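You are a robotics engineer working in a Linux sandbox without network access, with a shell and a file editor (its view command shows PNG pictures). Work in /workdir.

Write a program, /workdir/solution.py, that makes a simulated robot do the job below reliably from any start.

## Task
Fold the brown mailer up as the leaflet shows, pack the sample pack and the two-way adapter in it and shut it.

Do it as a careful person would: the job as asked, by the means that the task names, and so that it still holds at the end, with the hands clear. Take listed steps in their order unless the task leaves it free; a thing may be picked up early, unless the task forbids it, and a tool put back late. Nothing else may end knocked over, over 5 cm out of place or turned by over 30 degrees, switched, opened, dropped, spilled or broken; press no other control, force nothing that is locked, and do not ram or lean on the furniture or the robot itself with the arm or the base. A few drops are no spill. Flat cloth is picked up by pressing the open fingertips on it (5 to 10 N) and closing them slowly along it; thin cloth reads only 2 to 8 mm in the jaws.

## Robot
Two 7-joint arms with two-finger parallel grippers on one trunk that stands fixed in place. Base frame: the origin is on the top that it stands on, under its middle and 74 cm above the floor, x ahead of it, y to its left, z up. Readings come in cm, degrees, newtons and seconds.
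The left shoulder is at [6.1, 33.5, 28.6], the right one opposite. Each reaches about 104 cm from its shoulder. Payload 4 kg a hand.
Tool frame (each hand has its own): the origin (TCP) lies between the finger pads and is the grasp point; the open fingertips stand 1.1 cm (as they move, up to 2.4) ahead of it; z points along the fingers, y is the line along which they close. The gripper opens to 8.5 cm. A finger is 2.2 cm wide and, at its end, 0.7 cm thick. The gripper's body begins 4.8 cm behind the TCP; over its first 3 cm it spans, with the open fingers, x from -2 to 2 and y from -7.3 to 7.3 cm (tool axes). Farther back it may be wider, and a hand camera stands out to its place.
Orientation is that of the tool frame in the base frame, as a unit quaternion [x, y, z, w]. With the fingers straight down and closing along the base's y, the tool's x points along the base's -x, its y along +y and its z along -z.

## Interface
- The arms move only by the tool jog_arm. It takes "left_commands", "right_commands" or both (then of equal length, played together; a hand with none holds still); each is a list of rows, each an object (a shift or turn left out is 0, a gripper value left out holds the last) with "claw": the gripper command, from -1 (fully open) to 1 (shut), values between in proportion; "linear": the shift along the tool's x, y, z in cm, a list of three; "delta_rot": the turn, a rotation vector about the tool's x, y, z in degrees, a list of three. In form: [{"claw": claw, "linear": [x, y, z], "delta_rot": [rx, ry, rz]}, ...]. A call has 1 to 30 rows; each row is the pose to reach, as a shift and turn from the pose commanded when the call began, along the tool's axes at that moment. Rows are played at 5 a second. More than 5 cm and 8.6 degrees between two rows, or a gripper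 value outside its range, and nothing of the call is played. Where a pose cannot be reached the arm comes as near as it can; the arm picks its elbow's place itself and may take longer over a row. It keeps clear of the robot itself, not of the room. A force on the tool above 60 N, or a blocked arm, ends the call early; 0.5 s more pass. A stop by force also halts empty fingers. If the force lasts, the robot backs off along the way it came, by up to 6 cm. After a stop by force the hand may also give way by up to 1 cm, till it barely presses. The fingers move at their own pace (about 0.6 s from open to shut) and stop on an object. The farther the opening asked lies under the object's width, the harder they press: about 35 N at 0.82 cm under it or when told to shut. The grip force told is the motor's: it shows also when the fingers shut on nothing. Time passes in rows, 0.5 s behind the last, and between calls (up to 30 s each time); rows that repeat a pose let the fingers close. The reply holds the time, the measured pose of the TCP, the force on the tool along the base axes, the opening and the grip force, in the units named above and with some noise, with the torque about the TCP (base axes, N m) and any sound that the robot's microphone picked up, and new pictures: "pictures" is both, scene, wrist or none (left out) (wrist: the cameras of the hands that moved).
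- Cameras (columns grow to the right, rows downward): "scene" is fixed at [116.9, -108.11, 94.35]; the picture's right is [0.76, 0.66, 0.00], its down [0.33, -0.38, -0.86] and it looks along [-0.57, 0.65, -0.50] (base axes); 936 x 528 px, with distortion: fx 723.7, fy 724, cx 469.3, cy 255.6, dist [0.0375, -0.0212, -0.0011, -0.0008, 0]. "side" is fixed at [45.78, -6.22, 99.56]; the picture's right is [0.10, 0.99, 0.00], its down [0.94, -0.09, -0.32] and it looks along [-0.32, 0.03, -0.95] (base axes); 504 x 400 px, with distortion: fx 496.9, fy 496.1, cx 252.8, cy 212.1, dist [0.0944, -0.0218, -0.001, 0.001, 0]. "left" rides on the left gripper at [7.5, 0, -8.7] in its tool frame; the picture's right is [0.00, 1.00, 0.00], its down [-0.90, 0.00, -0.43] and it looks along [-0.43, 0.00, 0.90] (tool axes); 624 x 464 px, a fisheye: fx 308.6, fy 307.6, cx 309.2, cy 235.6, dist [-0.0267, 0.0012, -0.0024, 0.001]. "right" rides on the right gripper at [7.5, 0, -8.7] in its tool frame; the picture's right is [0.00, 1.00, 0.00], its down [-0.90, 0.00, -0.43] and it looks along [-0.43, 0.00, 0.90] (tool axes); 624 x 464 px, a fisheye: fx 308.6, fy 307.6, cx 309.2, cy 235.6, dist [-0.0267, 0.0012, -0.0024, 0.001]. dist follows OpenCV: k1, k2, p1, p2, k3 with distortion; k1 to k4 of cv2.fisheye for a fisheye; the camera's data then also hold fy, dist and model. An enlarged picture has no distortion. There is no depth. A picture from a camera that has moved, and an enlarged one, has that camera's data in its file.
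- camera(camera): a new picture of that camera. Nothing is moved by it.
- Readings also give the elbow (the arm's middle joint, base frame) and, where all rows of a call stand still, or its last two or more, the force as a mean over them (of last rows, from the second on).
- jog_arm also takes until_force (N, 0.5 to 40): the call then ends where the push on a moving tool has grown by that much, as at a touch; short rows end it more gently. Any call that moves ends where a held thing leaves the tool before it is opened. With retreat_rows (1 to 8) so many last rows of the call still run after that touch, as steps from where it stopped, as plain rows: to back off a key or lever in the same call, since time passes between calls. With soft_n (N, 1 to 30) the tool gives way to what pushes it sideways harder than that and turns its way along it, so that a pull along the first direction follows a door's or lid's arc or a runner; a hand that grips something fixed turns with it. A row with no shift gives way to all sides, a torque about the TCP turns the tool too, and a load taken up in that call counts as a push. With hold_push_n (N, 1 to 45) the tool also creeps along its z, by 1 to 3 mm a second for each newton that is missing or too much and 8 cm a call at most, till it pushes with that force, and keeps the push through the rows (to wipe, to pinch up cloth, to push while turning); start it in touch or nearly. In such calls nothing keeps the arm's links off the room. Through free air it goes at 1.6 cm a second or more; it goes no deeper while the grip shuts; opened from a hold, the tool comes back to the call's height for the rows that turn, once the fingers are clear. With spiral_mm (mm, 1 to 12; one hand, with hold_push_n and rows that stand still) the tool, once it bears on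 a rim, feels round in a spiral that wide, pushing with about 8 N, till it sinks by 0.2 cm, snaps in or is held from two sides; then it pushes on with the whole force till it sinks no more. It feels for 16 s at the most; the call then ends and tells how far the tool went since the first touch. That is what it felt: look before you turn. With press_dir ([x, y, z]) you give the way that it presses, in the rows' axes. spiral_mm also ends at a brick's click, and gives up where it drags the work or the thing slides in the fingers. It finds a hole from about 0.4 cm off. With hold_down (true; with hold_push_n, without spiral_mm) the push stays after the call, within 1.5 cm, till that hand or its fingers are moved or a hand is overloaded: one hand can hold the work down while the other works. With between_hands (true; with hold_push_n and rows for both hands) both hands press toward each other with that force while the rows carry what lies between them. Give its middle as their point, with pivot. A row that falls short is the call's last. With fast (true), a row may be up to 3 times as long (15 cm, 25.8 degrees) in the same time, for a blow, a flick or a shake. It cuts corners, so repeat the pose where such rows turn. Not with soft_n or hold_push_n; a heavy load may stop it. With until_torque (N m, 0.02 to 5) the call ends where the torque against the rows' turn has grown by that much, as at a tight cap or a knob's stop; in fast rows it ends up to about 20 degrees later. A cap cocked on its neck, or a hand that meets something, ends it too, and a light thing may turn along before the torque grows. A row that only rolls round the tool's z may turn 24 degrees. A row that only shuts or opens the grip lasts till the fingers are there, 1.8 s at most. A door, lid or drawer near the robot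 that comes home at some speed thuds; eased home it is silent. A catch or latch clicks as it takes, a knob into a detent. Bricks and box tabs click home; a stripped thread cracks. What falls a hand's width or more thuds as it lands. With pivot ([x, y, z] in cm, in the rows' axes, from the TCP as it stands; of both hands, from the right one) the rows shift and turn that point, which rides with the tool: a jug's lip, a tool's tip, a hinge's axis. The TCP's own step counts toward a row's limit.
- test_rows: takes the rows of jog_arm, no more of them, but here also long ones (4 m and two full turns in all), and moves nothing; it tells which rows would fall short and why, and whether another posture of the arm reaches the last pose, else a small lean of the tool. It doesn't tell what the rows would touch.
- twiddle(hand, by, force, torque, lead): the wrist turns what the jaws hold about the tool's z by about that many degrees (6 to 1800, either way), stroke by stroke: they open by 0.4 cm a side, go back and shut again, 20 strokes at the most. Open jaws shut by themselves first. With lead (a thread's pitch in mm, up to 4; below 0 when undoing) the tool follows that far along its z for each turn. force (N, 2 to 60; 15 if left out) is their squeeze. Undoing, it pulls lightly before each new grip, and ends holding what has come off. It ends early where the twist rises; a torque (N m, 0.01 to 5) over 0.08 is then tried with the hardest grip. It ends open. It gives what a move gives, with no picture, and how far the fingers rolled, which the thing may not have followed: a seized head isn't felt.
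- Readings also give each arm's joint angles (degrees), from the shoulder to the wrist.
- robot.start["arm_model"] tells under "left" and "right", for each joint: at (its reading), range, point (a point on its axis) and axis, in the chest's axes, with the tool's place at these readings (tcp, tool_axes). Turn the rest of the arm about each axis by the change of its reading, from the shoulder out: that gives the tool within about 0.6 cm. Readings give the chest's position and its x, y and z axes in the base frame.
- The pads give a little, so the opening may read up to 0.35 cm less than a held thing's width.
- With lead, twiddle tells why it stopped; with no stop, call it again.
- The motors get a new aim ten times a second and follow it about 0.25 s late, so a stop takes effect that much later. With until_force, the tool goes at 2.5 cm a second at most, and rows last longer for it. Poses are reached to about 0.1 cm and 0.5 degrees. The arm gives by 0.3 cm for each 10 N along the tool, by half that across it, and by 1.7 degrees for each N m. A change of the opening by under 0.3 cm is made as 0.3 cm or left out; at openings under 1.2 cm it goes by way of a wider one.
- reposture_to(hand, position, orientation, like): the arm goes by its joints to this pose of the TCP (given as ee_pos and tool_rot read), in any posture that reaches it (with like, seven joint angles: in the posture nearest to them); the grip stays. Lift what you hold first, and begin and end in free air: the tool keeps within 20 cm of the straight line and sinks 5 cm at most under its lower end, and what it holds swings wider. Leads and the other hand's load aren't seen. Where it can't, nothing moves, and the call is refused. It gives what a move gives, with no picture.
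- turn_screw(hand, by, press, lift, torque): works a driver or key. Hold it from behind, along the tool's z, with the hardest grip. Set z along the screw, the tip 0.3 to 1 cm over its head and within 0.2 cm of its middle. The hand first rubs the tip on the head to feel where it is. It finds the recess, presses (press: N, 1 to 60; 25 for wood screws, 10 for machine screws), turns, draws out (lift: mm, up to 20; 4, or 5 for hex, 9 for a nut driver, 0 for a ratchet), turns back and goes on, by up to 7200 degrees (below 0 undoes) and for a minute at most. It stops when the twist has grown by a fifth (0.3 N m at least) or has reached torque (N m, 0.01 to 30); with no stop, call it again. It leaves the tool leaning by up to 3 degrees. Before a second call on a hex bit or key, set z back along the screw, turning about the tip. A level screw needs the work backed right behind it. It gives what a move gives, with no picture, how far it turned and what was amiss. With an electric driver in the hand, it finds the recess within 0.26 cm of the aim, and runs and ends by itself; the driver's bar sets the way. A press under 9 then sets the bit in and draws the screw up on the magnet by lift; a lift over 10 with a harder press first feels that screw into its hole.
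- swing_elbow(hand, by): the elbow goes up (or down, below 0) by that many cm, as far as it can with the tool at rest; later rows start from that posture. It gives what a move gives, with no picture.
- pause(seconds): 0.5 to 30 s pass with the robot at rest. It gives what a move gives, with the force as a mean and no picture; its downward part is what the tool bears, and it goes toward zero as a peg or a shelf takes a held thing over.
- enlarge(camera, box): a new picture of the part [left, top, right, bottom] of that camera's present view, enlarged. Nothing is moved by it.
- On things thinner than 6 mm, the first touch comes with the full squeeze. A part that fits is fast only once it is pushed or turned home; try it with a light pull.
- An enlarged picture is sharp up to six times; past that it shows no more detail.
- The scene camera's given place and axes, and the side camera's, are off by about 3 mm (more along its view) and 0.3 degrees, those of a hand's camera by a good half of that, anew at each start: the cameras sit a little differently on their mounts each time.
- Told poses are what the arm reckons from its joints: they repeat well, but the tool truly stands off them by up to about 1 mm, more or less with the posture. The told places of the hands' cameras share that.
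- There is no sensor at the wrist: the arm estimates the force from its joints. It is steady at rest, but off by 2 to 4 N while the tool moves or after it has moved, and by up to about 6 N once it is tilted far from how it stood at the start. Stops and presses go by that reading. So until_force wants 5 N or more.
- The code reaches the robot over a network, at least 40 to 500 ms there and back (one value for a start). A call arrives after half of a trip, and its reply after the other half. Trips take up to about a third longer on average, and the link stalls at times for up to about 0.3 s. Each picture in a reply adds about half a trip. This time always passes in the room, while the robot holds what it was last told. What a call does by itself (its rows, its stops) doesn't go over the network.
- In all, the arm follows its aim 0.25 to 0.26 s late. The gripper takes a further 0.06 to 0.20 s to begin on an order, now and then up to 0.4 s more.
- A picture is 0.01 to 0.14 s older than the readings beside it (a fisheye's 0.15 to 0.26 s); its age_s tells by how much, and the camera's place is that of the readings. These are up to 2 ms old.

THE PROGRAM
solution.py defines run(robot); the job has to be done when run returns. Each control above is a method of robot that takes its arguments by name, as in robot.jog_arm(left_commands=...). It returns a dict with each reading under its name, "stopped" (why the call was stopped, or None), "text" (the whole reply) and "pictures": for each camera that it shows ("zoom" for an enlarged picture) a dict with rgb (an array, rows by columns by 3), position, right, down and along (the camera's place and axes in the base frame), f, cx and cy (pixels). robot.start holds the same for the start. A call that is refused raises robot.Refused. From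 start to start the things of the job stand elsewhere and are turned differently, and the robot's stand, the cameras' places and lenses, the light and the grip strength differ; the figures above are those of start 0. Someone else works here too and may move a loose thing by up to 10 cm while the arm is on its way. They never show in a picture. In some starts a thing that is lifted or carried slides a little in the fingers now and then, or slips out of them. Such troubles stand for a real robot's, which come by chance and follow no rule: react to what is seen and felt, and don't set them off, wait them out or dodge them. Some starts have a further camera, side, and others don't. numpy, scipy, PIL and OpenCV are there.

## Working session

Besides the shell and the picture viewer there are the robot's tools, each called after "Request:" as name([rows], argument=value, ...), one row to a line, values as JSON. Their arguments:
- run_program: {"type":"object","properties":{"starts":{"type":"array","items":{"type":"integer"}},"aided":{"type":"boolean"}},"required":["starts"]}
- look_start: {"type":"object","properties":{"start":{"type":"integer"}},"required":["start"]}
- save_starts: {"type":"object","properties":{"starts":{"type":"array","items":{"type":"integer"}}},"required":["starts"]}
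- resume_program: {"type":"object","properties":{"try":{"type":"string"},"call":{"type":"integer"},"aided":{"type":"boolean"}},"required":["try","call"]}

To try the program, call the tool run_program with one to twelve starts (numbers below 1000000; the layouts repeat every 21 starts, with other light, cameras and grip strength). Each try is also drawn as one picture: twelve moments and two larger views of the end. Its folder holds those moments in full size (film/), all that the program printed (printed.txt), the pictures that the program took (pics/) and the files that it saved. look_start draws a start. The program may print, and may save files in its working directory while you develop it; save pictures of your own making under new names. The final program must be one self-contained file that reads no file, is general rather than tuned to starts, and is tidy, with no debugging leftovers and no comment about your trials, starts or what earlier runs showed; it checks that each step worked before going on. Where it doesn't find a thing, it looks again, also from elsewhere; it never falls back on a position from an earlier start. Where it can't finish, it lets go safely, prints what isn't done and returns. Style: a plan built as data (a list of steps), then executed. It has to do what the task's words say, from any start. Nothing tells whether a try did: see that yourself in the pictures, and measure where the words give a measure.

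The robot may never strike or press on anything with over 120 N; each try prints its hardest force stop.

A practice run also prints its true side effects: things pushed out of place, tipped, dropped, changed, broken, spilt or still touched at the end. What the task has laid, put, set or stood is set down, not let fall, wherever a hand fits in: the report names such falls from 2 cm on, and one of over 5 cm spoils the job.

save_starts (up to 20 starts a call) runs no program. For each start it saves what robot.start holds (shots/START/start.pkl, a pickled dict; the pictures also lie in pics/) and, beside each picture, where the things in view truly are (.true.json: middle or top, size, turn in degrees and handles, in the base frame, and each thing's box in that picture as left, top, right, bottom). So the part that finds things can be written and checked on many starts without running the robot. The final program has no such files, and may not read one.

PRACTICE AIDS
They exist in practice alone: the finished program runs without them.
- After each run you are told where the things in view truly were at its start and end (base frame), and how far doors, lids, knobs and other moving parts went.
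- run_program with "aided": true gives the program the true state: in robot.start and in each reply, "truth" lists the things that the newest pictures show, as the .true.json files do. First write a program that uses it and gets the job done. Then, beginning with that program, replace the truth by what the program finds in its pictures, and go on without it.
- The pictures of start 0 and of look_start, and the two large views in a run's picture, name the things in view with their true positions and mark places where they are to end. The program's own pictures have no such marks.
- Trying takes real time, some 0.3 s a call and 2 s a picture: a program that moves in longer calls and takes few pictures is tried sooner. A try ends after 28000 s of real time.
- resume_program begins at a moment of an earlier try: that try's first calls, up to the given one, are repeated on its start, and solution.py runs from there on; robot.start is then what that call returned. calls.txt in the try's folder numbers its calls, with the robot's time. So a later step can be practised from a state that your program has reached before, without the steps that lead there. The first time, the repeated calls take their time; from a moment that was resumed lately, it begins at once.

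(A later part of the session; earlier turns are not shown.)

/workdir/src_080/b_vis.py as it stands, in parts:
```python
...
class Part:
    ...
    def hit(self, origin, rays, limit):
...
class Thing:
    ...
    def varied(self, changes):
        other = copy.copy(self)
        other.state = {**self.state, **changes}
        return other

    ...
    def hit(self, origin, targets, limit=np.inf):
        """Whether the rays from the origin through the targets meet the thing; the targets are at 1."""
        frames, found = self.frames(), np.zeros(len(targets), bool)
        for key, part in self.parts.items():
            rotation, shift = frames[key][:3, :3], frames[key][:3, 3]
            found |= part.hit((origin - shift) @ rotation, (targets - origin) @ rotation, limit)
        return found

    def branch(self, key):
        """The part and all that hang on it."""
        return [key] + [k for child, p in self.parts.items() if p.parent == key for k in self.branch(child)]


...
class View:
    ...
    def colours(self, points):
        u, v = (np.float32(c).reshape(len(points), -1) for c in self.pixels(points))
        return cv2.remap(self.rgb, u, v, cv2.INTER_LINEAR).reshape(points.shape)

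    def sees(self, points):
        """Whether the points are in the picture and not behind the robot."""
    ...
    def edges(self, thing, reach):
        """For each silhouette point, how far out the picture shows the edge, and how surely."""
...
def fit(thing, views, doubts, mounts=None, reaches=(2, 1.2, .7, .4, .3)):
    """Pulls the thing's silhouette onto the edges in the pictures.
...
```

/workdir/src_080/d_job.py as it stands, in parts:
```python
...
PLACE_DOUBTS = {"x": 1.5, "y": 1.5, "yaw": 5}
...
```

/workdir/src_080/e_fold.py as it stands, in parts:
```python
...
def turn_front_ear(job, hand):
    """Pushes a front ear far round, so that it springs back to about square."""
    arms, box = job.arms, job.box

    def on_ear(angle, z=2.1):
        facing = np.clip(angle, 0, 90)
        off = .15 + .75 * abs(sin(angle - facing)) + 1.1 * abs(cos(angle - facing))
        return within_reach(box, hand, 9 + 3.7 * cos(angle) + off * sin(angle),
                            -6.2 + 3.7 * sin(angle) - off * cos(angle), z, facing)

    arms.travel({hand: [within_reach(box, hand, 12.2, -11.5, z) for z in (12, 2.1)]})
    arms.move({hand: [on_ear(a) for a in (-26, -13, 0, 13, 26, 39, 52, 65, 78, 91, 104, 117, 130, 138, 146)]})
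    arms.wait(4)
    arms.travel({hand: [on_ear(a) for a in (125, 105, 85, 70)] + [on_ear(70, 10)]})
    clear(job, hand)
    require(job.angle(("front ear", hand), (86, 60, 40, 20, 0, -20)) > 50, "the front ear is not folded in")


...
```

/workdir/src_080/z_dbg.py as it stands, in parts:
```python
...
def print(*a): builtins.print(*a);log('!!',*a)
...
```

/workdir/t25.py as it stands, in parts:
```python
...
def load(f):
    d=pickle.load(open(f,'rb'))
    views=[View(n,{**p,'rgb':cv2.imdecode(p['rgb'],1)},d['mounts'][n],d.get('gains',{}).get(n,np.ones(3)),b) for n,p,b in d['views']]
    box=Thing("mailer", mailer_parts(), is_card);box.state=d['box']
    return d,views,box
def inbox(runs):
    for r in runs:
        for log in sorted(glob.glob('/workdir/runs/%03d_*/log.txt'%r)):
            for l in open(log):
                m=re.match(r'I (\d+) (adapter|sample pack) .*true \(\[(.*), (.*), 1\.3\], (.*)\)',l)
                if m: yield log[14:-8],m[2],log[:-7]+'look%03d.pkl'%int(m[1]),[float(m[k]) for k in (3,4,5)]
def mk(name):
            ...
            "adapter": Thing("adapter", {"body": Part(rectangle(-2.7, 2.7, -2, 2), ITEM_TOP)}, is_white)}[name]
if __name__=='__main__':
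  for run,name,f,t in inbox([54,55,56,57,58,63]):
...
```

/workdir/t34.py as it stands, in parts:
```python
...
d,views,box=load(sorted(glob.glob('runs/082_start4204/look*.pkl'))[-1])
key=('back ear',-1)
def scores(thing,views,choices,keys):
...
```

```bash
cd /workdir && cat > t35.py <<'EOF'
from t25 import *
import json
from PIL import Image
SN={'fw':'front','bw':'back','lid':'lid','tk':'tuck','feL':('front ear',1),'feR':('front ear',-1),'beL':('back ear',1),'beR':('back ear',-1),'WL':('wing',1),'WR':('wing',-1)}
def cases(runs,kinds):
    for r in runs:
        for log in sorted(glob.glob('/workdir/runs/%03d_*/log.txt'%r)):
            last=None;step=None
            for l in open(log):
                if l.startswith('=='): step=l.split()[1]
                if l.startswith('L '): last=int(l.split()[1])
                m=re.match(r'A (\S+) (\S+) true (\S+)',l)
                if m and m[3]!='None' and m[1][:2] in kinds: yield log[:-7]+'look%03d.pkl'%last,SN[m[1]],float(m[2]),float(m[3]),step
def scores(thing,views,choices,keys):
    options = [thing.varied(choice) for choice in choices]
    points = np.concatenate([option.points("face", keys) for option in options])
    points = points[::1 + len(points) // 2500]
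    s=np.zeros(len(options))
    for view in views:
        seen = points[view.sees(points)]
        if len(seen):
            match = 2*thing.colour(view.colours(seen)) - 1
            s+=[match @ option.hit(view.origin, seen) for option in options]
    return s
def hits(thing,views):
    found=[view.edges(thing,.4)[3:] for view in views]
    offset,sure=(np.concatenate(c) for c in zip(*found))
    good=(sure>.4)&(abs(offset)<.3)
    return good.sum(),len(good)
CH={'front ear':(86,60,40,20,0,-20),'back ear':(86,60,40,20,0),'front':(88,100,75,60,45,30,15,0),'tuck':(60,75,45,30,15,0)}
if __name__=='__main__':
  out=[]
  for f,key,a,t,step in cases(list(map(int,sys.argv[2:])),sys.argv[1].split(',')):
    try: d,views,box=load(f)
    except Exception as e: continue
    name=key if isinstance(key,str) else key[0]
    ch=CH[name]
    if name=='front' and abs(d['folds'][key]-88)>.01: continue
    if name=='tuck' and abs(d['folds'][key]-60)>.01: continue
    s=scores(box,views,[{key:c} for c in ch],box.branch(key))
    res=[]
    for c,x in zip(ch,s):
        if x>=s.max()-max(.15*abs(s.max()),8):
            b=fit(box.varied({key:c}),views,{**PLACE_DOUBTS,**dict.fromkeys(d['folds'],4)})
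            g,n=hits(b,views)
            res.append((c,round(x),round(b[key]),g,n))
    print(f[14:-4],key,len(views),'true',t,'old %.0f'%a,' | '.join('%d:s%d>%d %d/%d'%r for r in res),flush=True)
EOF
(timeout 550 python3 t35.py fe,be 63 69 74 82 > o1.txt &) ; timeout 550 python3 t35.py fw,tk 56 57 58 63 69 74 82 > o2.txt; sleep 20; wc -l o1.txt o2.txt; grep '|' o1.txt | head -60
```

```text
  114 o1.txt
   93 o2.txt
  207 total
063_start1019/look025 ('front ear', 1) 3 true 85.1 old 86 86:s246>86 270/284 | 60:s246>60 272/290 | 40:s245>40 280/301 | 20:s245>21 282/307 | 0:s223>5 263/290
063_start1019/look027 ('back ear', 1) 3 true 84.0 old 88 86:s160>88 280/308 | 60:s146>60 267/306
063_start1019/look030 ('front ear', -1) 3 true 85.9 old 86 86:s185>86 315/322 | 60:s184>60 321/330 | 40:s183>40 316/331 | 20:s177>20 318/337
063_start1019/look032 ('back ear', -1) 3 true 83.8 old 86 86:s106>86 332/344 | 60:s98>61 330/349
063_start1019/look045 ('front ear', -1) 3 true 85.8 old 86 86:s104>86 320/326 | 60:s104>60 320/326 | 40:s104>40 326/332 | 20:s105>20 325/331 | 0:s98>3 315/323
063_start1019/look049 ('front ear', 1) 3 true 84.9 old 86 86:s210>86 189/196 | 60:s210>60 189/196 | 40:s210>40 193/200 | 20:s210>20 195/202 | 0:s206>2 183/190 | -20:s180>-1 201/209
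063_start1029/look021 ('front ear', 1) 3 true 87.0 old 86 86:s264>85 219/239 | 60:s264>60 222/246 | 40:s264>40 220/248 | 20:s263>21 214/242 | 0:s241>2 200/235 | -20:s227>-20 200/256
063_start1029/look023 ('back ear', 1) 3 true 84.7 old 88 86:s96>88 228/257 | 60:s83>59 226/265
063_start1029/look026 ('front ear', -1) 3 true 84.6 old 85 86:s302>85 298/317 | 60:s301>60 299/321 | 40:s300>40 298/323 | 20:s294>21 303/329 | 0:s272>2 279/312
063_start1029/look028 ('back ear', -1) 3 true 83.5 old 85 86:s157>85 324/340 | 60:s138>62 310/343
063_start1029/look041 ('front ear', -1) 3 true 84.5 old 86 86:s107>86 221/235 | 60:s107>60 221/235 | 40:s107>40 228/241 | 20:s108>20 226/240 | 0:s101>3 225/232
063_start1029/look045 ('front ear', 1) 3 true 86.8 old 86 86:s213>86 245/253 | 60:s213>60 245/253 | 40:s213>40 251/257 | 20:s213>20 252/258 | 0:s204>3 240/248 | -20:s190>-1 254/267
063_start1030/look025 ('front ear', 1) 3 true 86.4 old 86 86:s253>86 293/306 | 60:s253>60 298/314 | 40:s252>40 295/314 | 20:s251>21 298/318 | 0:s228>2 274/303 | -20:s221>-19 270/318
063_start1030/look030 ('front ear', -1) 3 true 85.4 old 86 86:s318>86 273/287 | 60:s317>60 277/295 | 40:s316>40 275/295 | 20:s310>21 278/302 | 0:s287>2 252/284
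063_start1030/look032 ('back ear', -1) 3 true 84.1 old 85 86:s108>85 280/307 | 60:s99>61 277/312
063_start1030/look047 ('front ear', -1) 3 true 85.3 old 86 86:s249>86 288/298 | 60:s249>60 288/298 | 40:s249>40 295/304 | 20:s249>20 293/304 | 0:s247>3 283/294 | -20:s230>-20 271/298
063_start1030/look051 ('front ear', 1) 3 true 86.2 old 86 86:s213>86 250/272 | 60:s213>60 250/272 | 40:s213>40 250/275 | 20:s213>20 254/276 | 0:s205>3 272/294 | -20:s193>-1 284/308
063_start1031/look021 ('front ear', 1) 3 true 85.5 old 86 86:s276>86 298/308 | 60:s276>60 296/310 | 40:s275>40 301/317 | 20:s275>20 302/319 | 0:s257>5 283/304 | -20:s237>-20 274/319
063_start1031/look026 ('front ear', -1) 3 true 84.9 old 85 86:s304>85 236/252 | 60:s303>60 239/258 | 40:s302>40 238/260 | 20:s301>23 230/256 | 0:s280>1 221/257 | -20:s259>-19 224/289
063_start1031/look028 ('back ear', -1) 3 true 84.3 old 86 86:s113>86 233/249 | 60:s107>60 228/254
063_start1031/look041 ('front ear', -1) 3 true 84.8 old 86 86:s233>86 243/245 | 60:s233>60 243/245 | 40:s233>40 245/247 | 20:s233>20 247/249 | 0:s230>3 242/246 | -20:s217>-1 240/266
063_start1031/look045 ('front ear', 1) 3 true 85.3 old 86 86:s222>86 227/230 | 60:s222>60 227/230 | 40:s222>40 234/236 | 20:s222>20 234/237 | 0:s223>3 230/232 | -20:s201>-19 210/236
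063_start1034/look021 ('front ear', 1) 3 true 85.1 old 86 86:s263>86 309/320 | 60:s263>60 312/326 | 40:s262>40 312/328 | 20:s261>21 315/332 | 0:s239>2 290/314 | -20:s225>-20 286/332
063_start1034/look023 ('back ear', 1) 3 true 84.0 old 85 86:s189>85 317/337 | 60:s161>61 298/342
063_start1034/look026 ('front ear', -1) 3 true 86.3 old 86 86:s301>86 244/258 | 60:s300>60 249/265 | 40:s299>40 246/267 | 20:s294>20 249/273 | 0:s273>3 225/255
063_start1034/look028 ('back ear', -1) 3 true 84.1 old 86 86:s101>86 251/269 | 60:s95>61 248/272
063_start1034/look041 ('front ear', -1) 3 true 86.3 old 86 86:s242>86 243/249 | 60:s242>60 243/249 | 40:s242>40 250/256 | 20:s243>20 249/255 | 0:s236>4 252/259 | -20:s223>-2 244/273
063_start1034/look045 ('front ear', 1) 3 true 84.9 old 86 86:s208>86 208/214 | 60:s208>60 208/214 | 40:s208>40 212/218 | 20:s208>20 213/219 | 0:s199>3 203/211 | -20:s181>-1 212/232
063_start1036/look021 ('front ear', 1) 3 true 84.9 old 86 86:s154>86 283/298 | 60:s154>60 282/299 | 40:s153>40 286/306 | 20:s153>20 288/308 | 0:s135>3 264/293
063_start1036/look023 ('back ear', 1) 3 true 84.4 old 85 86:s156>85 304/321 | 60:s147>62 309/334
063_start1036/look026 ('front ear', -1) 3 true 84.1 old 86 86:s183>86 235/239 | 60:s182>60 239/246 | 40:s181>40 237/248 | 20:s181>22 230/244 | 0:s159>3 222/244
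063_start1036/look028 ('back ear', -1) 3 true 83.6 old 86 86:s107>86 241/252 | 60:s101>60 226/242
063_start1036/look042 ('front ear', -1) 3 true 84.0 old 86 86:s106>86 226/238 | 60:s106>60 226/238 | 40:s106>40 232/244 | 20:s106>20 233/242 | 0:s102>3 226/239
063_start1036/look046 ('front ear', 1) 3 true 84.8 old 86 86:s120>86 251/258 | 60:s120>60 251/258 | 40:s120>40 256/263 | 20:s120>20 255/263 | 0:s121>2 247/254 | -20:s105>-20 238/256
063_start1038/look029 ('front ear', 1) 3 true 89.2 old 86 86:s230>86 259/283 | 60:s230>60 258/286 | 40:s230>40 261/293 | 20:s229>20 264/295 | 0:s208>4 244/279
063_start1038/look031 ('back ear', 1) 3 true 84.5 old 88 86:s116>87 271/303 | 60:s103>60 270/308
063_start1038/look034 ('front ear', -1) 3 true 85.1 old 86 86:s250>86 305/320 | 60:s249>60 308/326 | 40:s248>40 307/328 | 20:s242>22 311/334 | 0:s219>0 286/316
063_start1038/look036 ('back ear', -1) 3 true 84.6 old 84 86:s114>84 316/332 | 60:s109>61 311/339
063_start1038/look049 ('front ear', -1) 3 true 85.0 old 86 86:s108>86 261/265 | 60:s108>60 261/265 | 40:s108>40 264/270 | 20:s109>20 266/271 | 0:s102>3 263/268
063_start1038/look053 ('front ear', 1) 3 true 88.9 old 86 86:s208>86 223/226 | 60:s208>60 223/226 | 40:s208>40 229/232 | 20:s208>20 228/231 | 0:s200>3 219/222 | -20:s180>-1 231/239
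063_start1048/look025 ('front ear', 1) 3 true 83.9 old 86 86:s243>86 301/318 | 60:s243>60 304/325 | 40:s243>40 302/326 | 20:s242>21 306/330 | 0:s223>2 282/314 | -20:s209>-20 279/330
063_start1048/look027 ('back ear', 1) 3 true 84.0 old 86 86:s100>86 303/333 | 60:s86>61 298/337
063_start1048/look030 ('front ear', -1) 3 true 89.6 old 86 86:s270>86 282/289 | 60:s270>60 282/293 | 40:s269>40 284/299 | 20:s268>20 284/301 | 0:s249>2 262/289 | -20:s241>-19 262/316
063_start1048/look032 ('back ear', -1) 3 true 85.1 old 86 86:s151>86 294/319 | 60:s142>61 287/314
063_start1048/look045 ('front ear', -1) 3 true 89.5 old 86 86:s242>86 259/267 | 60:s242>60 259/267 | 40:s242>40 265/273 | 20:s242>20 265/273 | 0:s236>4 255/262 | -20:s221>-1 266/285
063_start1048/look049 ('front ear', 1) 3 true 83.6 old 86 86:s127>86 258/260 | 60:s127>60 258/260 | 40:s127>40 260/263 | 20:s127>20 261/264 | 0:s132>3 253/254 | -20:s114>-1 265/273
063_start1063/look025 ('front ear', 1) 3 true 87.3 old 85 86:s230>85 302/317 | 60:s230>60 303/320 | 40:s229>40 305/326 | 20:s228>20 306/328 | 0:s208>6 289/315
063_start1063/look027 ('back ear', 1) 3 true 84.4 old 87 86:s109>87 299/316 | 60:s95>60 298/322
063_start1063/look030 ('front ear', -1) 3 true 85.1 old 85 86:s309>85 287/297 | 60:s308>60 290/306 | 40:s307>40 288/307 | 20:s302>21 292/313 | 0:s279>2 265/296
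063_start1063/look032 ('back ear', -1) 3 true 84.2 old 85 86:s118>85 298/309 | 60:s113>61 295/313
063_start1063/look045 ('front ear', -1) 3 true 85.0 old 86 86:s241>86 230/234 | 60:s241>60 230/234 | 40:s241>40 236/240 | 20:s241>20 236/240 | 0:s239>4 231/235 | -20:s215>-1 247/259
063_start1063/look049 ('front ear', 1) 3 true 87.1 old 86 86:s59>86 216/227 | 60:s59>60 216/227 | 40:s59>40 220/231 | 20:s59>20 223/232 | 0:s52>2 212/223
063_start1064/look025 ('front ear', 1) 3 true 83.8 old 86 86:s152>86 294/313 | 60:s152>60 297/321 | 40:s149>40 296/322 | 20:s146>21 297/325
063_start1064/look027 ('back ear', 1) 3 true 83.9 old 88 86:s110>88 303/325 | 60:s95>60 299/331
063_start1064/look030 ('front ear', -1) 3 true 84.1 old 86 86:s224>86 302/316 | 60:s223>60 306/323 | 40:s222>40 311/330 | 20:s217>23 309/333
063_start1064/look032 ('back ear', -1) 3 true 83.6 old 85 86:s139>85 317/334 | 60:s136>60 314/340
063_start1064/look045 ('front ear', -1) 3 true 84.0 old 86 86:s190>86 240/258 | 60:s190>60 240/258 | 40:s190>40 246/264 | 20:s189>20 250/268 | 0:s182>3 233/251
063_start1064/look049 ('front ear', 1) 3 true 83.7 old 86 86:s99>86 239/248 | 60:s99>60 239/248 | 40:s99>40 243/252 | 20:s99>20 244/253 | 0:s90>4 233/240
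063_start1074/look021 ('front ear', 1) 3 true 85.2 old 86 86:s262>86 283/302 | 60:s262>60 288/309 | 40:s261>40 286/310 | 20:s261>20 291/316 | 0:s239>3 268/299
063_start1074/look023 ('back ear', 1) 3 true 84.5 old 87 86:s147>87 288/311 | 60:s141>61 278/307
```

```bash
cd /workdir && grep 'back ear' o1.txt | awk '{print}' | sed -E 's/.*true/true/' | head -60 | cut -c1-90 | paste - - ; echo; grep front o2.txt | awk '{e=$5-$7; if (e>2.5||e<-2.5) print}' ; grep tuck o2.txt | awk '{e=$5-$7; if (e>3||e<-3) print}'; grep front o2.txt | head -8; grep tuck o2.txt | head -8
```

```text
true 84.0 old 88 86:s160>88 280/308 | 60:s146>60 267/306	true 83.8 old 86 86:s106>86 332/344 | 60:s98>61 330/349
true 84.7 old 88 86:s96>88 228/257 | 60:s83>59 226/265	true 83.5 old 85 86:s157>85 324/340 | 60:s138>62 310/343
true 83.8 old 87 86:s73>87 299/324	true 84.1 old 85 86:s108>85 280/307 | 60:s99>61 277/312
true 85.0 old 86 86:s134>86 317/330	true 84.3 old 86 86:s113>86 233/249 | 60:s107>60 228/254
true 84.0 old 85 86:s189>85 317/337 | 60:s161>61 298/342	true 84.1 old 86 86:s101>86 251/269 | 60:s95>61 248/272
true 84.4 old 85 86:s156>85 304/321 | 60:s147>62 309/334	true 83.6 old 86 86:s107>86 241/252 | 60:s101>60 226/242
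true 84.5 old 88 86:s116>87 271/303 | 60:s103>60 270/308	true 84.6 old 84 86:s114>84 316/332 | 60:s109>61 311/339
true 84.0 old 86 86:s100>86 303/333 | 60:s86>61 298/337	true 85.1 old 86 86:s151>86 294/319 | 60:s142>61 287/314
true 84.4 old 87 86:s109>87 299/316 | 60:s95>60 298/322	true 84.2 old 85 86:s118>85 298/309 | 60:s113>61 295/313
true 83.9 old 88 86:s110>88 303/325 | 60:s95>60 299/331	true 83.6 old 85 86:s139>85 317/334 | 60:s136>60 314/340
true 84.5 old 87 86:s147>87 288/311 | 60:s141>61 278/307	true 83.8 old 85 86:s117>85 329/335 | 60:s112>61 324/339
true 85.3 old 87 86:s133>87 286/328 | 60:s122>61 287/340	true 83.6 old 86 86:s107>86 329/341 | 60:s100>59 327/348
true 84.5 old 87 86:s130>87 275/306 | 60:s117>60 274/317	true 83.6 old 85 86:s110>85 335/347 | 60:s106>61 332/351
true 84.8 old 85 86:s127>85 309/329 | 60:s123>61 303/331	true 83.4 old 85 86:s106>85 292/318 | 60:s97>61 289/321
true 83.3 old 87 86:s101>87 283/302 | 60:s89>61 277/305	true 83.8 old 84 86:s104>84 253/270 | 60:s101>61 251/275
true 84.1 old 85 86:s143>85 304/326 | 60:s138>60 297/328	true 84.2 old 87 86:s121>87 293/314 | 60:s109>61 283/314
true 84.3 old 85 86:s214>85 307/332 | 60:s187>61 285/338	true 0.4 old 1 0:s117>1 232/257
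true 84.9 old 87 86:s121>87 246/278 | 60:s108>62 243/286	true 84.2 old 86 86:s135>86 201/216 | 60:s128>60 202/224
true 84.7 old 88 86:s105>88 245/260	true 84.9 old 86 86:s183>85 304/320 | 60:s155>60 286/327
true 84.6 old 87 86:s92>87 267/291 | 60:s82>61 262/296	true 84.6 old 85 86:s103>85 280/288 | 60:s99>62 273/289 | 40:s88>40 264/286
true 83.7 old 86 86:s100>85 247/262 | 60:s90>61 241/262	true 84.3 old 86 86:s112>86 303/324
true 85.1 old 86 86:s118>86 248/263 | 60:s116>61 247/269	true 84.3 old 87 86:s184>87 280/304
true 83.6 old 86 86:s112>86 272/300	true 84.5 old 84 86:s162>84 268/297 | 60:s156>61 259/294
true 83.9 old 85 86:s106>85 323/341 | 60:s91>61 319/349	

056_start226/look011 front 3 true 85.4 old 78 88:s653>86 268/302 | 75:s685>78 261/295
058_start333/look018 front 3 true 84.1 old 71 88:s915>84 195/214 | 75:s937>71 224/247
058_start227/look077 tuck 3 true 62.3 old 47 60:s464>62 234/243 | 75:s461>74 231/245 | 45:s467>47 233/248 | 30:s462>31 222/252 | 15:s458>15 219/258 | 0:s447>0 228/253
058_start228/look086 tuck 3 true 58.7 old 49 60:s470>59 260/267 | 75:s442>72 230/260 | 45:s474>49 270/289 | 30:s453>32 247/287 | 15:s421>15 231/292
069_start2031/look080 tuck 3 true 62.1 old 46 60:s475>60 211/219 | 75:s474>74 208/219 | 45:s479>46 212/224 | 30:s475>30 198/223 | 15:s472>14 201/229 | 0:s467>0 202/227
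056_start212/look011 front 3 true 87.4 old 88 88:s721>88 237/286
056_start214/look011 front 3 true 86.3 old 87 88:s947>87 216/246
056_start219/look011 front 3 true 87.3 old 89 88:s858>89 222/248 | 100:s791>99 218/291
056_start220/look011 front 3 true 86.3 old 87 88:s942>87 294/334
056_start221/look013 front 3 true 86.6 old 87 88:s555>87 220/249 | 100:s476>99 223/296
056_start224/look011 front 3 true 86.6 old 86 88:s716>86 276/308
056_start226/look011 front 3 true 85.4 old 78 88:s653>86 268/302 | 75:s685>78 261/295
056_start226/look012 front 3 true 91.5 old 92 88:s361>92 271/305
056_start212/look069 tuck 3 true 63.0 old 62 60:s459>62 192/207 | 75:s450>73 187/206 | 45:s456>46 190/214 | 30:s448>32 186/220 | 15:s437>16 177/226 | 0:s422>0 181/221
056_start214/look073 tuck 3 true 62.5 old 60 60:s442>60 199/212 | 75:s442>74 196/209 | 45:s442>47 203/217 | 30:s439>31 188/226 | 15:s437>15 187/221 | 0:s439>0 191/215
056_start220/look068 tuck 3 true 63.3 old 62 60:s462>62 201/204 | 75:s460>72 191/199 | 45:s454>46 194/208 | 30:s445>32 189/216 | 15:s430>17 173/223 | 0:s416>1 180/220
056_start221/look069 tuck 3 true 58.1 old 60 60:s485>60 268/278 | 75:s465>73 243/272 | 45:s482>46 259/286 | 30:s471>34 251/291 | 15:s443>15 236/294 | 0:s418>0 236/296
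056_start226/look072 tuck 3 true 58.4 old 59 60:s476>59 213/232 | 75:s465>74 201/231 | 45:s468>51 219/244 | 30:s450>30 193/248 | 15:s429>15 195/252 | 0:s418>0 195/251
057_start211/look076 tuck 3 true 62.2 old 61 60:s480>61 187/190 | 75:s465>69 177/185 | 45:s471>51 203/215 | 30:s460>31 175/203 | 15:s447>18 163/209 | 0:s434>0 162/206
057_start219/look075 tuck 3 true 63.1 old 62 60:s461>63 246/254 | 75:s446>73 237/253 | 45:s456>46 242/261 | 30:s445>32 235/269 | 15:s427>17 228/275 | 0:s407>0 232/272
057_start224/look072 tuck 3 true 63.5 old 64 60:s386>64 230/240 | 75:s331>65 227/238 | 45:s331>61 233/243
```

```bash
cd /workdir && cat > t36.py <<'EOF'
from t35 import *
import time
def choices_for(key,d):
    name=key if isinstance(key,str) else key[0];c=d['folds'][key]
    if name in('front ear','back ear'): return CH[name]
    if name=='front': return CH[name] if abs(c-88)<.01 else (86,)
    if name=='tuck': return CH[name] if abs(c-60)<.01 else (90,60,30)
    if name=='wing': return (82,55,28,0)
    if name=='back': return (c,c-10,c-25,c-45) if c in(52,88.5) else (c,*range(0,91,10))
    if name=='lid':
        b=d['folds']['back'];g=180-b-c
        for L in((91,80,70,60,45,30),(27,15,40,55,70,85),(40,30,20,50),(0,22,40)):
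            if abs(L[0]-g)<.01: return [180-b-x for x in L]
out=[]
for f,key,a,t,step in cases(list(map(int,sys.argv[2:])),('fw','bw','li','tk','fe','be','WL','WR')):
    try: d,views,box=load(f)
    except Exception as e: continue
    ch=choices_for(key,d)
    if not ch or len(ch)<2: continue
    s=scores(box,views,[{key:c} for c in ch],box.branch(key))
    res=[]
    for i,(c,x) in enumerate(zip(ch,s)):
        if x>=s.max()-2-.08*abs(s.max()):
            b=fit(box.varied({key:c}),views,{**PLACE_DOUBTS,**dict.fromkeys(d['folds'],4)})
            res.append((i,c,x,b[key],*hits(b,views)))
    out.append((f,key,a,t,step,s,res))
pickle.dump(out,open(sys.argv[1],'wb'))
EOF
export OMP_NUM_THREADS=1 OPENBLAS_NUM_THREADS=1; (python3 t36.py a1.pkl 63 74 82 56 > o1.txt 2>&1 &) ; time python3 t36.py a2.pkl 69 58 57 > o2.txt 2>&1; cat o1.txt o2.txt; ls -la a1.pkl a2.pkl
```

```text
082_start4204/look032 ('front ear', -1) 3 true 85.1 old 85 86:s309>85 247/250 | 60:s308>60 248/256 | 40:s307>40 248/257 | 20:s306>22 241/255 | 0:s284>2 229/248 | -20:s264>-20 228/271
082_start4204/look034 ('back ear', -1) 3 true 84.1 old 85 86:s131>85 260/268 | 60:s132>61 259/275
-rw-r--r-- 1 agent agent 141446 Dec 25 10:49 a2.pkl
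real	5m48.480s
user	5m38.511s
sys	0m1.576s
ls: cannot access 'a1.pkl': No such file or directory
```

```bash
cd /workdir && for i in $(seq 100); do [ -f a1.pkl ] && break; sleep 5; done; cat > t37.py <<'EOF'
import pickle,numpy as np,collections
D=sum([pickle.load(open(f,'rb')) for f in('a1.pkl','a2.pkl')],[])
print(len(D))
def pick(s,res,margin,bonus,top=9):
    c=[r for r in res if r[2]>=s.max()-2-margin*abs(s.max())][:top]
    return max(c,key=lambda r:r[4]/(r[5]+8)+bonus*(r[0]==0))[3],len(c)
def old(s,res): return [r for r in res if r[2]>=s.max()-2][0][3]
def report(name,fn):
    E=collections.defaultdict(list)
    for f,key,a,t,step,s,res in D: E[key if isinstance(key,str) else key[0]].append(fn(s,res)-t)
    print(name,' '.join('%s:%d/%d(%.1f)'%(k,(abs(np.array(v))>6).sum(),len(v),np.sqrt(np.mean(np.square(v)))) for k,v in E.items()))
report('old',old)
for m in(0,.02,.03,.05,.08):
    for b in(0,.005,.01,.02):
        report('m%.2f b%.3f'%(m,b),lambda s,res:pick(s,res,m,b)[0])
print(np.mean([pick(x[5],x[6],.03,0)[1] for x in D]))
for f,key,a,t,step,s,res in D:
    n=pick(s,res,.03,.01)[0]
    if abs(n-t)>6 or abs(old(s,res)-t)>6: print(f[14:-4],key,step,'true',t,'old %.0f new %.0f'%(old(s,res),n),' | '.join('%d:s%d>%d %d/%d'%r[1:] for r in res))
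EOF
python3 t37.py
```

```text
890
old front:2/53(2.3) front ear:1/188(6.1) back ear:0/98(2.3) back:4/231(1.9) lid:1/240(1.0) tuck:3/80(3.0)
m0.00 b0.000 front:2/53(2.3) front ear:84/188(39.7) back ear:0/98(2.3) back:5/231(1.8) lid:2/240(2.1) tuck:8/80(6.7)
m0.00 b0.005 front:2/53(2.3) front ear:25/188(21.1) back ear:0/98(2.3) back:4/231(1.8) lid:2/240(2.1) tuck:7/80(5.8)
m0.00 b0.010 front:2/53(2.3) front ear:11/188(14.4) back ear:0/98(2.3) back:4/231(1.8) lid:1/240(2.0) tuck:6/80(5.6)
m0.00 b0.020 front:2/53(2.3) front ear:2/188(7.0) back ear:0/98(2.3) back:4/231(1.9) lid:1/240(2.0) tuck:3/80(3.0)
m0.02 b0.000 front:2/53(2.3) front ear:84/188(40.0) back ear:1/98(3.3) back:5/231(1.8) lid:16/240(2.6) tuck:6/80(6.2)
m0.02 b0.005 front:2/53(2.3) front ear:24/188(20.3) back ear:1/98(3.3) back:4/231(1.8) lid:10/240(1.9) tuck:4/80(5.2)
m0.02 b0.010 front:2/53(2.3) front ear:10/188(13.1) back ear:1/98(3.3) back:4/231(1.8) lid:4/240(1.3) tuck:3/80(5.0)
m0.02 b0.020 front:2/53(2.3) front ear:1/188(3.7) back ear:0/98(2.3) back:4/231(1.9) lid:0/240(0.7) tuck:0/80(1.5)
m0.03 b0.000 front:2/53(2.3) front ear:86/188(41.3) back ear:1/98(3.3) back:5/231(1.8) lid:16/240(2.6) tuck:6/80(6.2)
m0.03 b0.005 front:1/53(1.4) front ear:27/188(22.9) back ear:1/98(3.3) back:4/231(1.8) lid:10/240(1.9) tuck:4/80(5.3)
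m0.03 b0.010 front:1/53(1.4) front ear:10/188(13.1) back ear:1/98(3.3) back:4/231(1.8) lid:4/240(1.3) tuck:3/80(5.0)
m0.03 b0.020 front:1/53(1.4) front ear:1/188(3.7) back ear:0/98(2.3) back:4/231(1.9) lid:0/240(0.7) tuck:0/80(1.5)
m0.05 b0.000 front:1/53(2.0) front ear:86/188(42.7) back ear:1/98(3.3) back:5/231(1.8) lid:16/240(2.6) tuck:6/80(6.2)
m0.05 b0.005 front:0/53(1.0) front ear:28/188(24.8) back ear:1/98(3.3) back:4/231(1.8) lid:10/240(2.0) tuck:4/80(5.3)
m0.05 b0.010 front:0/53(1.0) front ear:13/188(17.2) back ear:1/98(3.3) back:4/231(1.8) lid:4/240(1.4) tuck:3/80(5.0)
m0.05 b0.020 front:0/53(1.0) front ear:4/188(11.0) back ear:0/98(2.3) back:4/231(1.9) lid:0/240(0.7) tuck:0/80(1.5)
m0.08 b0.000 front:1/53(2.0) front ear:86/188(43.0) back ear:2/98(4.0) back:5/231(1.8) lid:19/240(4.0) tuck:6/80(6.2)
m0.08 b0.005 front:0/53(1.0) front ear:30/188(26.1) back ear:1/98(3.3) back:4/231(1.8) lid:12/240(3.4) tuck:4/80(5.3)
m0.08 b0.010 front:0/53(1.0) front ear:13/188(17.2) back ear:1/98(3.3) back:4/231(1.8) lid:5/240(1.5) tuck:3/80(5.0)
m0.08 b0.020 front:0/53(1.0) front ear:4/188(11.0) back ear:0/98(2.3) back:4/231(1.9) lid:0/240(0.8) tuck:0/80(1.5)
2.1112359550561797
063_start1019/look053 lid 20 true -0.0 old 1 new 9 0:s579>0 162/179 | 11:s575>8 173/189 | 21:s552>22 162/239
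063_start1036/look042 ('front ear', -1) 16 true 84.0 old 86 new 20 86:s106>86 226/238 | 60:s106>60 226/238 | 40:s106>39 232/244 | 20:s106>19 233/242 | 0:s102>2 226/239
063_start1036/look064 lid 22 true 64.4 old 75 new 63 63:s940>63 164/179 | 75:s941>75 147/163 | 50:s940>50 163/179 | 35:s942>34 177/195 | 20:s940>25 179/198 | 5:s933>13 153/181
063_start1048/look049 ('front ear', 1) 18 true 83.6 old 3 new 86 86:s127>86 258/260 | 60:s127>60 258/260 | 40:s127>39 260/263 | 20:s127>19 261/264 | 0:s131>2 253/254
063_start1063/look049 ('front ear', 1) 18 true 87.1 old 86 new 20 86:s59>86 216/227 | 60:s59>60 216/227 | 40:s59>39 220/231 | 20:s59>19 223/232
063_start1074/look047 ('front ear', 1) 18 true 85.0 old 86 new 20 86:s219>86 219/230 | 60:s219>60 219/230 | 40:s219>39 227/237 | 20:s219>19 227/236 | 0:s211>3 213/222
063_start1087/look055 lid 20 true -0.0 old 0 new 9 0:s501>0 102/119 | 11:s498>8 109/125 | 21:s474>22 97/169
063_start1087/look065 lid 21 true -0.0 old 0 new 8 0:s391>0 104/116 | 11:s388>8 110/121 | 21:s365>21 96/117
074_start3004/look078 tuck 24 true 88.4 old 90 new 60 90:s208>89 193/209 | 60:s209>59 206/221
074_start3005/look045 ('front ear', -1) 16 true 87.5 old 86 new 40 86:s97>86 210/224 | 60:s97>60 210/224 | 40:s97>39 217/227 | 20:s97>19 215/229 | 0:s90>2 207/222
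074_start3005/look050 ('front ear', 1) 18 true 86.7 old 86 new 40 86:s236>86 277/286 | 60:s236>60 277/286 | 40:s236>39 286/292 | 20:s236>19 283/291 | 0:s237>2 279/287 | -20:s220>-19 261/288
074_start3014/look045 ('front ear', -1) 16 true 84.8 old 86 new 20 86:s106>86 217/244 | 60:s106>60 217/244 | 40:s106>39 223/248 | 20:s106>19 224/249 | 0:s100>3 208/236
056_start212/look041 ('front ear', -1) 16 true 85.1 old 86 new 20 86:s161>86 183/204 | 60:s161>60 183/204 | 40:s161>39 188/208 | 20:s161>19 191/209 | 0:s153>3 188/201
056_start226/look011 front 5 true 85.4 old 78 new 78 88:s652>86 268/302 | 75:s684>77 261/295
069_start2025/look053 ('front ear', 1) 18 true 84.4 old 86 new 40 86:s102>86 172/178 | 60:s102>60 172/178 | 40:s102>39 180/184 | 20:s102>19 178/184 | 0:s94>3 168/173
069_start2028/look033 ('front ear', 1) 9 true 86.1 old 86 new 40 86:s130>85 271/364 | 60:s130>60 283/390 | 40:s129>40 258/320 | 20:s125>20 256/321 | -20:s122>-20 276/381
069_start2031/look080 tuck 23 true 62.1 old 46 new 60 60:s475>59 211/219 | 75:s474>74 208/219 | 45:s479>46 212/224 | 30:s474>29 198/223 | 15:s471>13 201/229 | 0:s467>0 202/227
058_start227/look077 tuck 23 true 62.3 old 47 new 62 60:s463>61 234/243 | 75:s460>73 231/245 | 45:s466>47 233/248 | 30:s462>31 222/252 | 15:s458>15 219/258 | 0:s447>0 228/253
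058_start228/look086 tuck 23 true 58.7 old 49 new 59 60:s470>59 260/267 | 75:s442>71 230/260 | 45:s473>49 270/289 | 30:s452>32 247/287
058_start330/look077 tuck 23 true 61.6 old 60 new 47 60:s105>60 115/116 | 75:s104>74 117/118 | 45:s106>47 124/124 | 30:s104>30 111/126 | 15:s102>14 109/122 | 0:s102>0 113/123
058_start333/look018 front 5 true 84.1 old 71 new 84 88:s914>84 195/214 | 75:s937>71 224/247
058_start333/look043 ('back ear', -1) 10 true 84.0 old 82 new 60 86:s180>82 267/300 | 60:s175>60 269/298
057_start219/look069 lid 22 true -0.0 old -1 new 9 0:s357>0 142/160 | 11:s353>8 150/167 | 21:s331>21 140/183
057_start224/look075 tuck 24 true 88.0 old 90 new 60 90:s222>90 200/208 | 60:s222>59 221/228
057_start228/look061 ('front ear', -1) 16 true 83.2 old 86 new 40 86:s104>86 194/263 | 60:s104>59 198/267 | 40:s104>39 200/267 | 20:s104>20 188/261
057_start228/look063 back 16 true 78.4 old 87 new 87 88:s963>87 139/218
057_start228/look066 back 16 true 73.7 old 84 new 84 88:s958>86 105/236 | 78:s991>84 141/241
057_start228/look067 back 16 true 69.4 old 81 new 81 78:s841>81 144/240
057_start228/look068 back 16 true 66.5 old 86 new 82 88:s718>85 92/196 | 78:s716>81 99/204
```

```bash
cd /workdir && cat > t38.py <<'EOF'
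from t35 import *
TN={'front':'front wall','back':'back wall','lid':'lid','tuck':'tuck flap','front ear':'front ear','back ear':'back ear'}
def tn(k): return TN[k] if isinstance(k,str) else ('right ' if k[1]>0 else 'left ')+TN[k[0]]
out=[]
for f,key,a,t,step in cases(list(map(int,sys.argv[2:])),('fw','tk','fe','be')):
    if step not in('5','9','10','11','12','23'): continue
    n=int(f[-7:-4])-(2 if key=='tuck' else 1)
    try: d,views,box=load(f[:-7]+'%03d.pkl'%n)
    except Exception as e: continue
    t=d['truth'][tn(key)]['now']
    if t>30: continue
    ch=CH[key if isinstance(key,str) else key[0]]
    folds={**d['folds'],key:ch[0]};doubts={**PLACE_DOUBTS,**dict.fromkeys(folds,4)}
    box=fit(box.varied(folds),views,doubts)
    s=scores(box,views,[{key:c} for c in ch],box.branch(key))
    res=[]
    for i,(c,x) in enumerate(zip(ch,s)):
        if x>=s.max()-2-.06*abs(s.max()):
            b=fit(box.varied({key:c}),views,doubts)
            res.append((i,c,x,b[key],*hits(b,views)))
    out.append((f,key,a,t,step,s,res))
pickle.dump(out,open(sys.argv[1],'wb'))
EOF
export OMP_NUM_THREADS=1 OPENBLAS_NUM_THREADS=1; rm -f b1.pkl; (python3 t38.py b1.pkl 63 74 > o3.txt 2>&1 &) ; python3 t38.py b2.pkl 69 58 > o4.txt 2>&1; for i in $(seq 60); do [ -f b1.pkl ] && break; sleep 5; done; cat o3.txt o4.txt; cat > t39.py <<'EOF'
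import pickle,numpy as np,collections
def pick(s,res,margin,bonus,top=9):
    c=[r for r in res if r[2]>=s.max()-2-margin*abs(s.max())][:top]
    return max(c,key=lambda r:r[4]/(r[5]+8)+bonus*(r[0]==0))[3],len(c)
def old(s,res): return [r for r in res if r[2]>=s.max()-2][0][3]
for files,tol in((('a1.pkl','a2.pkl'),6),(('b1.pkl','b2.pkl'),25)):
  D=sum([pickle.load(open(f,'rb')) for f in files],[])
  def report(name,fn):
    E=collections.defaultdict(list)
    for f,key,a,t,step,s,res in D: E[key if isinstance(key,str) else key[0]].append(fn(s,res)-t)
    print(name,' '.join('%s:%d/%d(%.1f)'%(k,(abs(np.array(v))>tol).sum(),len(v),np.sqrt(np.mean(np.square(v)))) for k,v in E.items()))
  report('old',old)
  for m in(.03,.04,.05):
    for b in(.02,.03,.04,.05):
        report('m%.2f b%.3f'%(m,b),lambda s,res:pick(s,res,m,b)[0])
EOF
python3 t39.py
```

```text
old front:2/53(2.3) front ear:1/188(6.1) back ear:0/98(2.3) back:4/231(1.9) lid:1/240(1.0) tuck:3/80(3.0)
m0.03 b0.020 front:1/53(1.4) front ear:1/188(3.7) back ear:0/98(2.3) back:4/231(1.9) lid:0/240(0.7) tuck:0/80(1.5)
m0.03 b0.030 front:1/53(1.4) front ear:1/188(3.7) back ear:0/98(2.3) back:4/231(1.9) lid:0/240(0.7) tuck:0/80(1.4)
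m0.03 b0.040 front:1/53(1.4) front ear:1/188(3.7) back ear:0/98(2.3) back:4/231(1.9) lid:0/240(0.7) tuck:0/80(1.4)
m0.03 b0.050 front:1/53(1.4) front ear:1/188(3.7) back ear:0/98(2.3) back:4/231(1.9) lid:0/240(0.7) tuck:0/80(1.4)
m0.04 b0.020 front:1/53(1.4) front ear:2/188(7.0) back ear:0/98(2.3) back:4/231(1.9) lid:0/240(0.7) tuck:0/80(1.5)
m0.04 b0.030 front:1/53(1.4) front ear:2/188(7.0) back ear:0/98(2.3) back:4/231(1.9) lid:0/240(0.7) tuck:0/80(1.4)
m0.04 b0.040 front:1/53(1.4) front ear:1/188(3.7) back ear:0/98(2.3) back:4/231(1.9) lid:0/240(0.7) tuck:0/80(1.4)
m0.04 b0.050 front:1/53(1.4) front ear:1/188(3.7) back ear:0/98(2.3) back:4/231(1.9) lid:0/240(0.7) tuck:0/80(1.4)
m0.05 b0.020 front:0/53(1.0) front ear:4/188(11.0) back ear:0/98(2.3) back:4/231(1.9) lid:0/240(0.7) tuck:0/80(1.5)
m0.05 b0.030 front:0/53(1.0) front ear:2/188(7.0) back ear:0/98(2.3) back:4/231(1.9) lid:0/240(0.7) tuck:0/80(1.4)
m0.05 b0.040 front:0/53(1.0) front ear:1/188(3.7) back ear:0/98(2.3) back:4/231(1.9) lid:0/240(0.7) tuck:0/80(1.4)
m0.05 b0.050 front:0/53(1.0) front ear:1/188(3.7) back ear:0/98(2.3) back:4/231(1.9) lid:0/240(0.7) tuck:0/80(1.4)
old front:1/33(6.2) front ear:4/66(17.1) back ear:0/63(0.5) tuck:4/31(18.1)
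m0.03 b0.020 front:0/33(2.0) front ear:1/66(13.7) back ear:0/63(0.5) tuck:3/31(14.4)
m0.03 b0.030 front:0/33(2.0) front ear:2/66(19.8) back ear:0/63(0.5) tuck:3/31(14.4)
m0.03 b0.040 front:0/33(2.0) front ear:4/66(28.0) back ear:0/63(0.5) tuck:3/31(14.4)
m0.03 b0.050 front:0/33(2.0) front ear:6/66(34.5) back ear:0/63(0.5) tuck:3/31(17.2)
m0.04 b0.020 front:0/33(2.2) front ear:1/66(13.7) back ear:0/63(0.5) tuck:3/31(14.4)
m0.04 b0.030 front:0/33(2.2) front ear:3/66(24.3) back ear:0/63(0.5) tuck:3/31(14.4)
m0.04 b0.040 front:0/33(2.2) front ear:5/66(31.4) back ear:0/63(0.5) tuck:3/31(14.4)
m0.04 b0.050 front:0/33(2.2) front ear:7/66(37.2) back ear:0/63(0.5) tuck:3/31(17.2)
m0.05 b0.020 front:0/33(2.2) front ear:1/66(13.7) back ear:0/63(0.5) tuck:2/31(13.7)
m0.05 b0.030 front:0/33(2.2) front ear:4/66(27.9) back ear:0/63(0.5) tuck:2/31(13.7)
m0.05 b0.040 front:0/33(2.2) front ear:6/66(34.3) back ear:0/63(0.5) tuck:2/31(13.7)
m0.05 b0.050 front:0/33(2.2) front ear:8/66(39.7) back ear:0/63(0.5) tuck:3/31(17.2)
```

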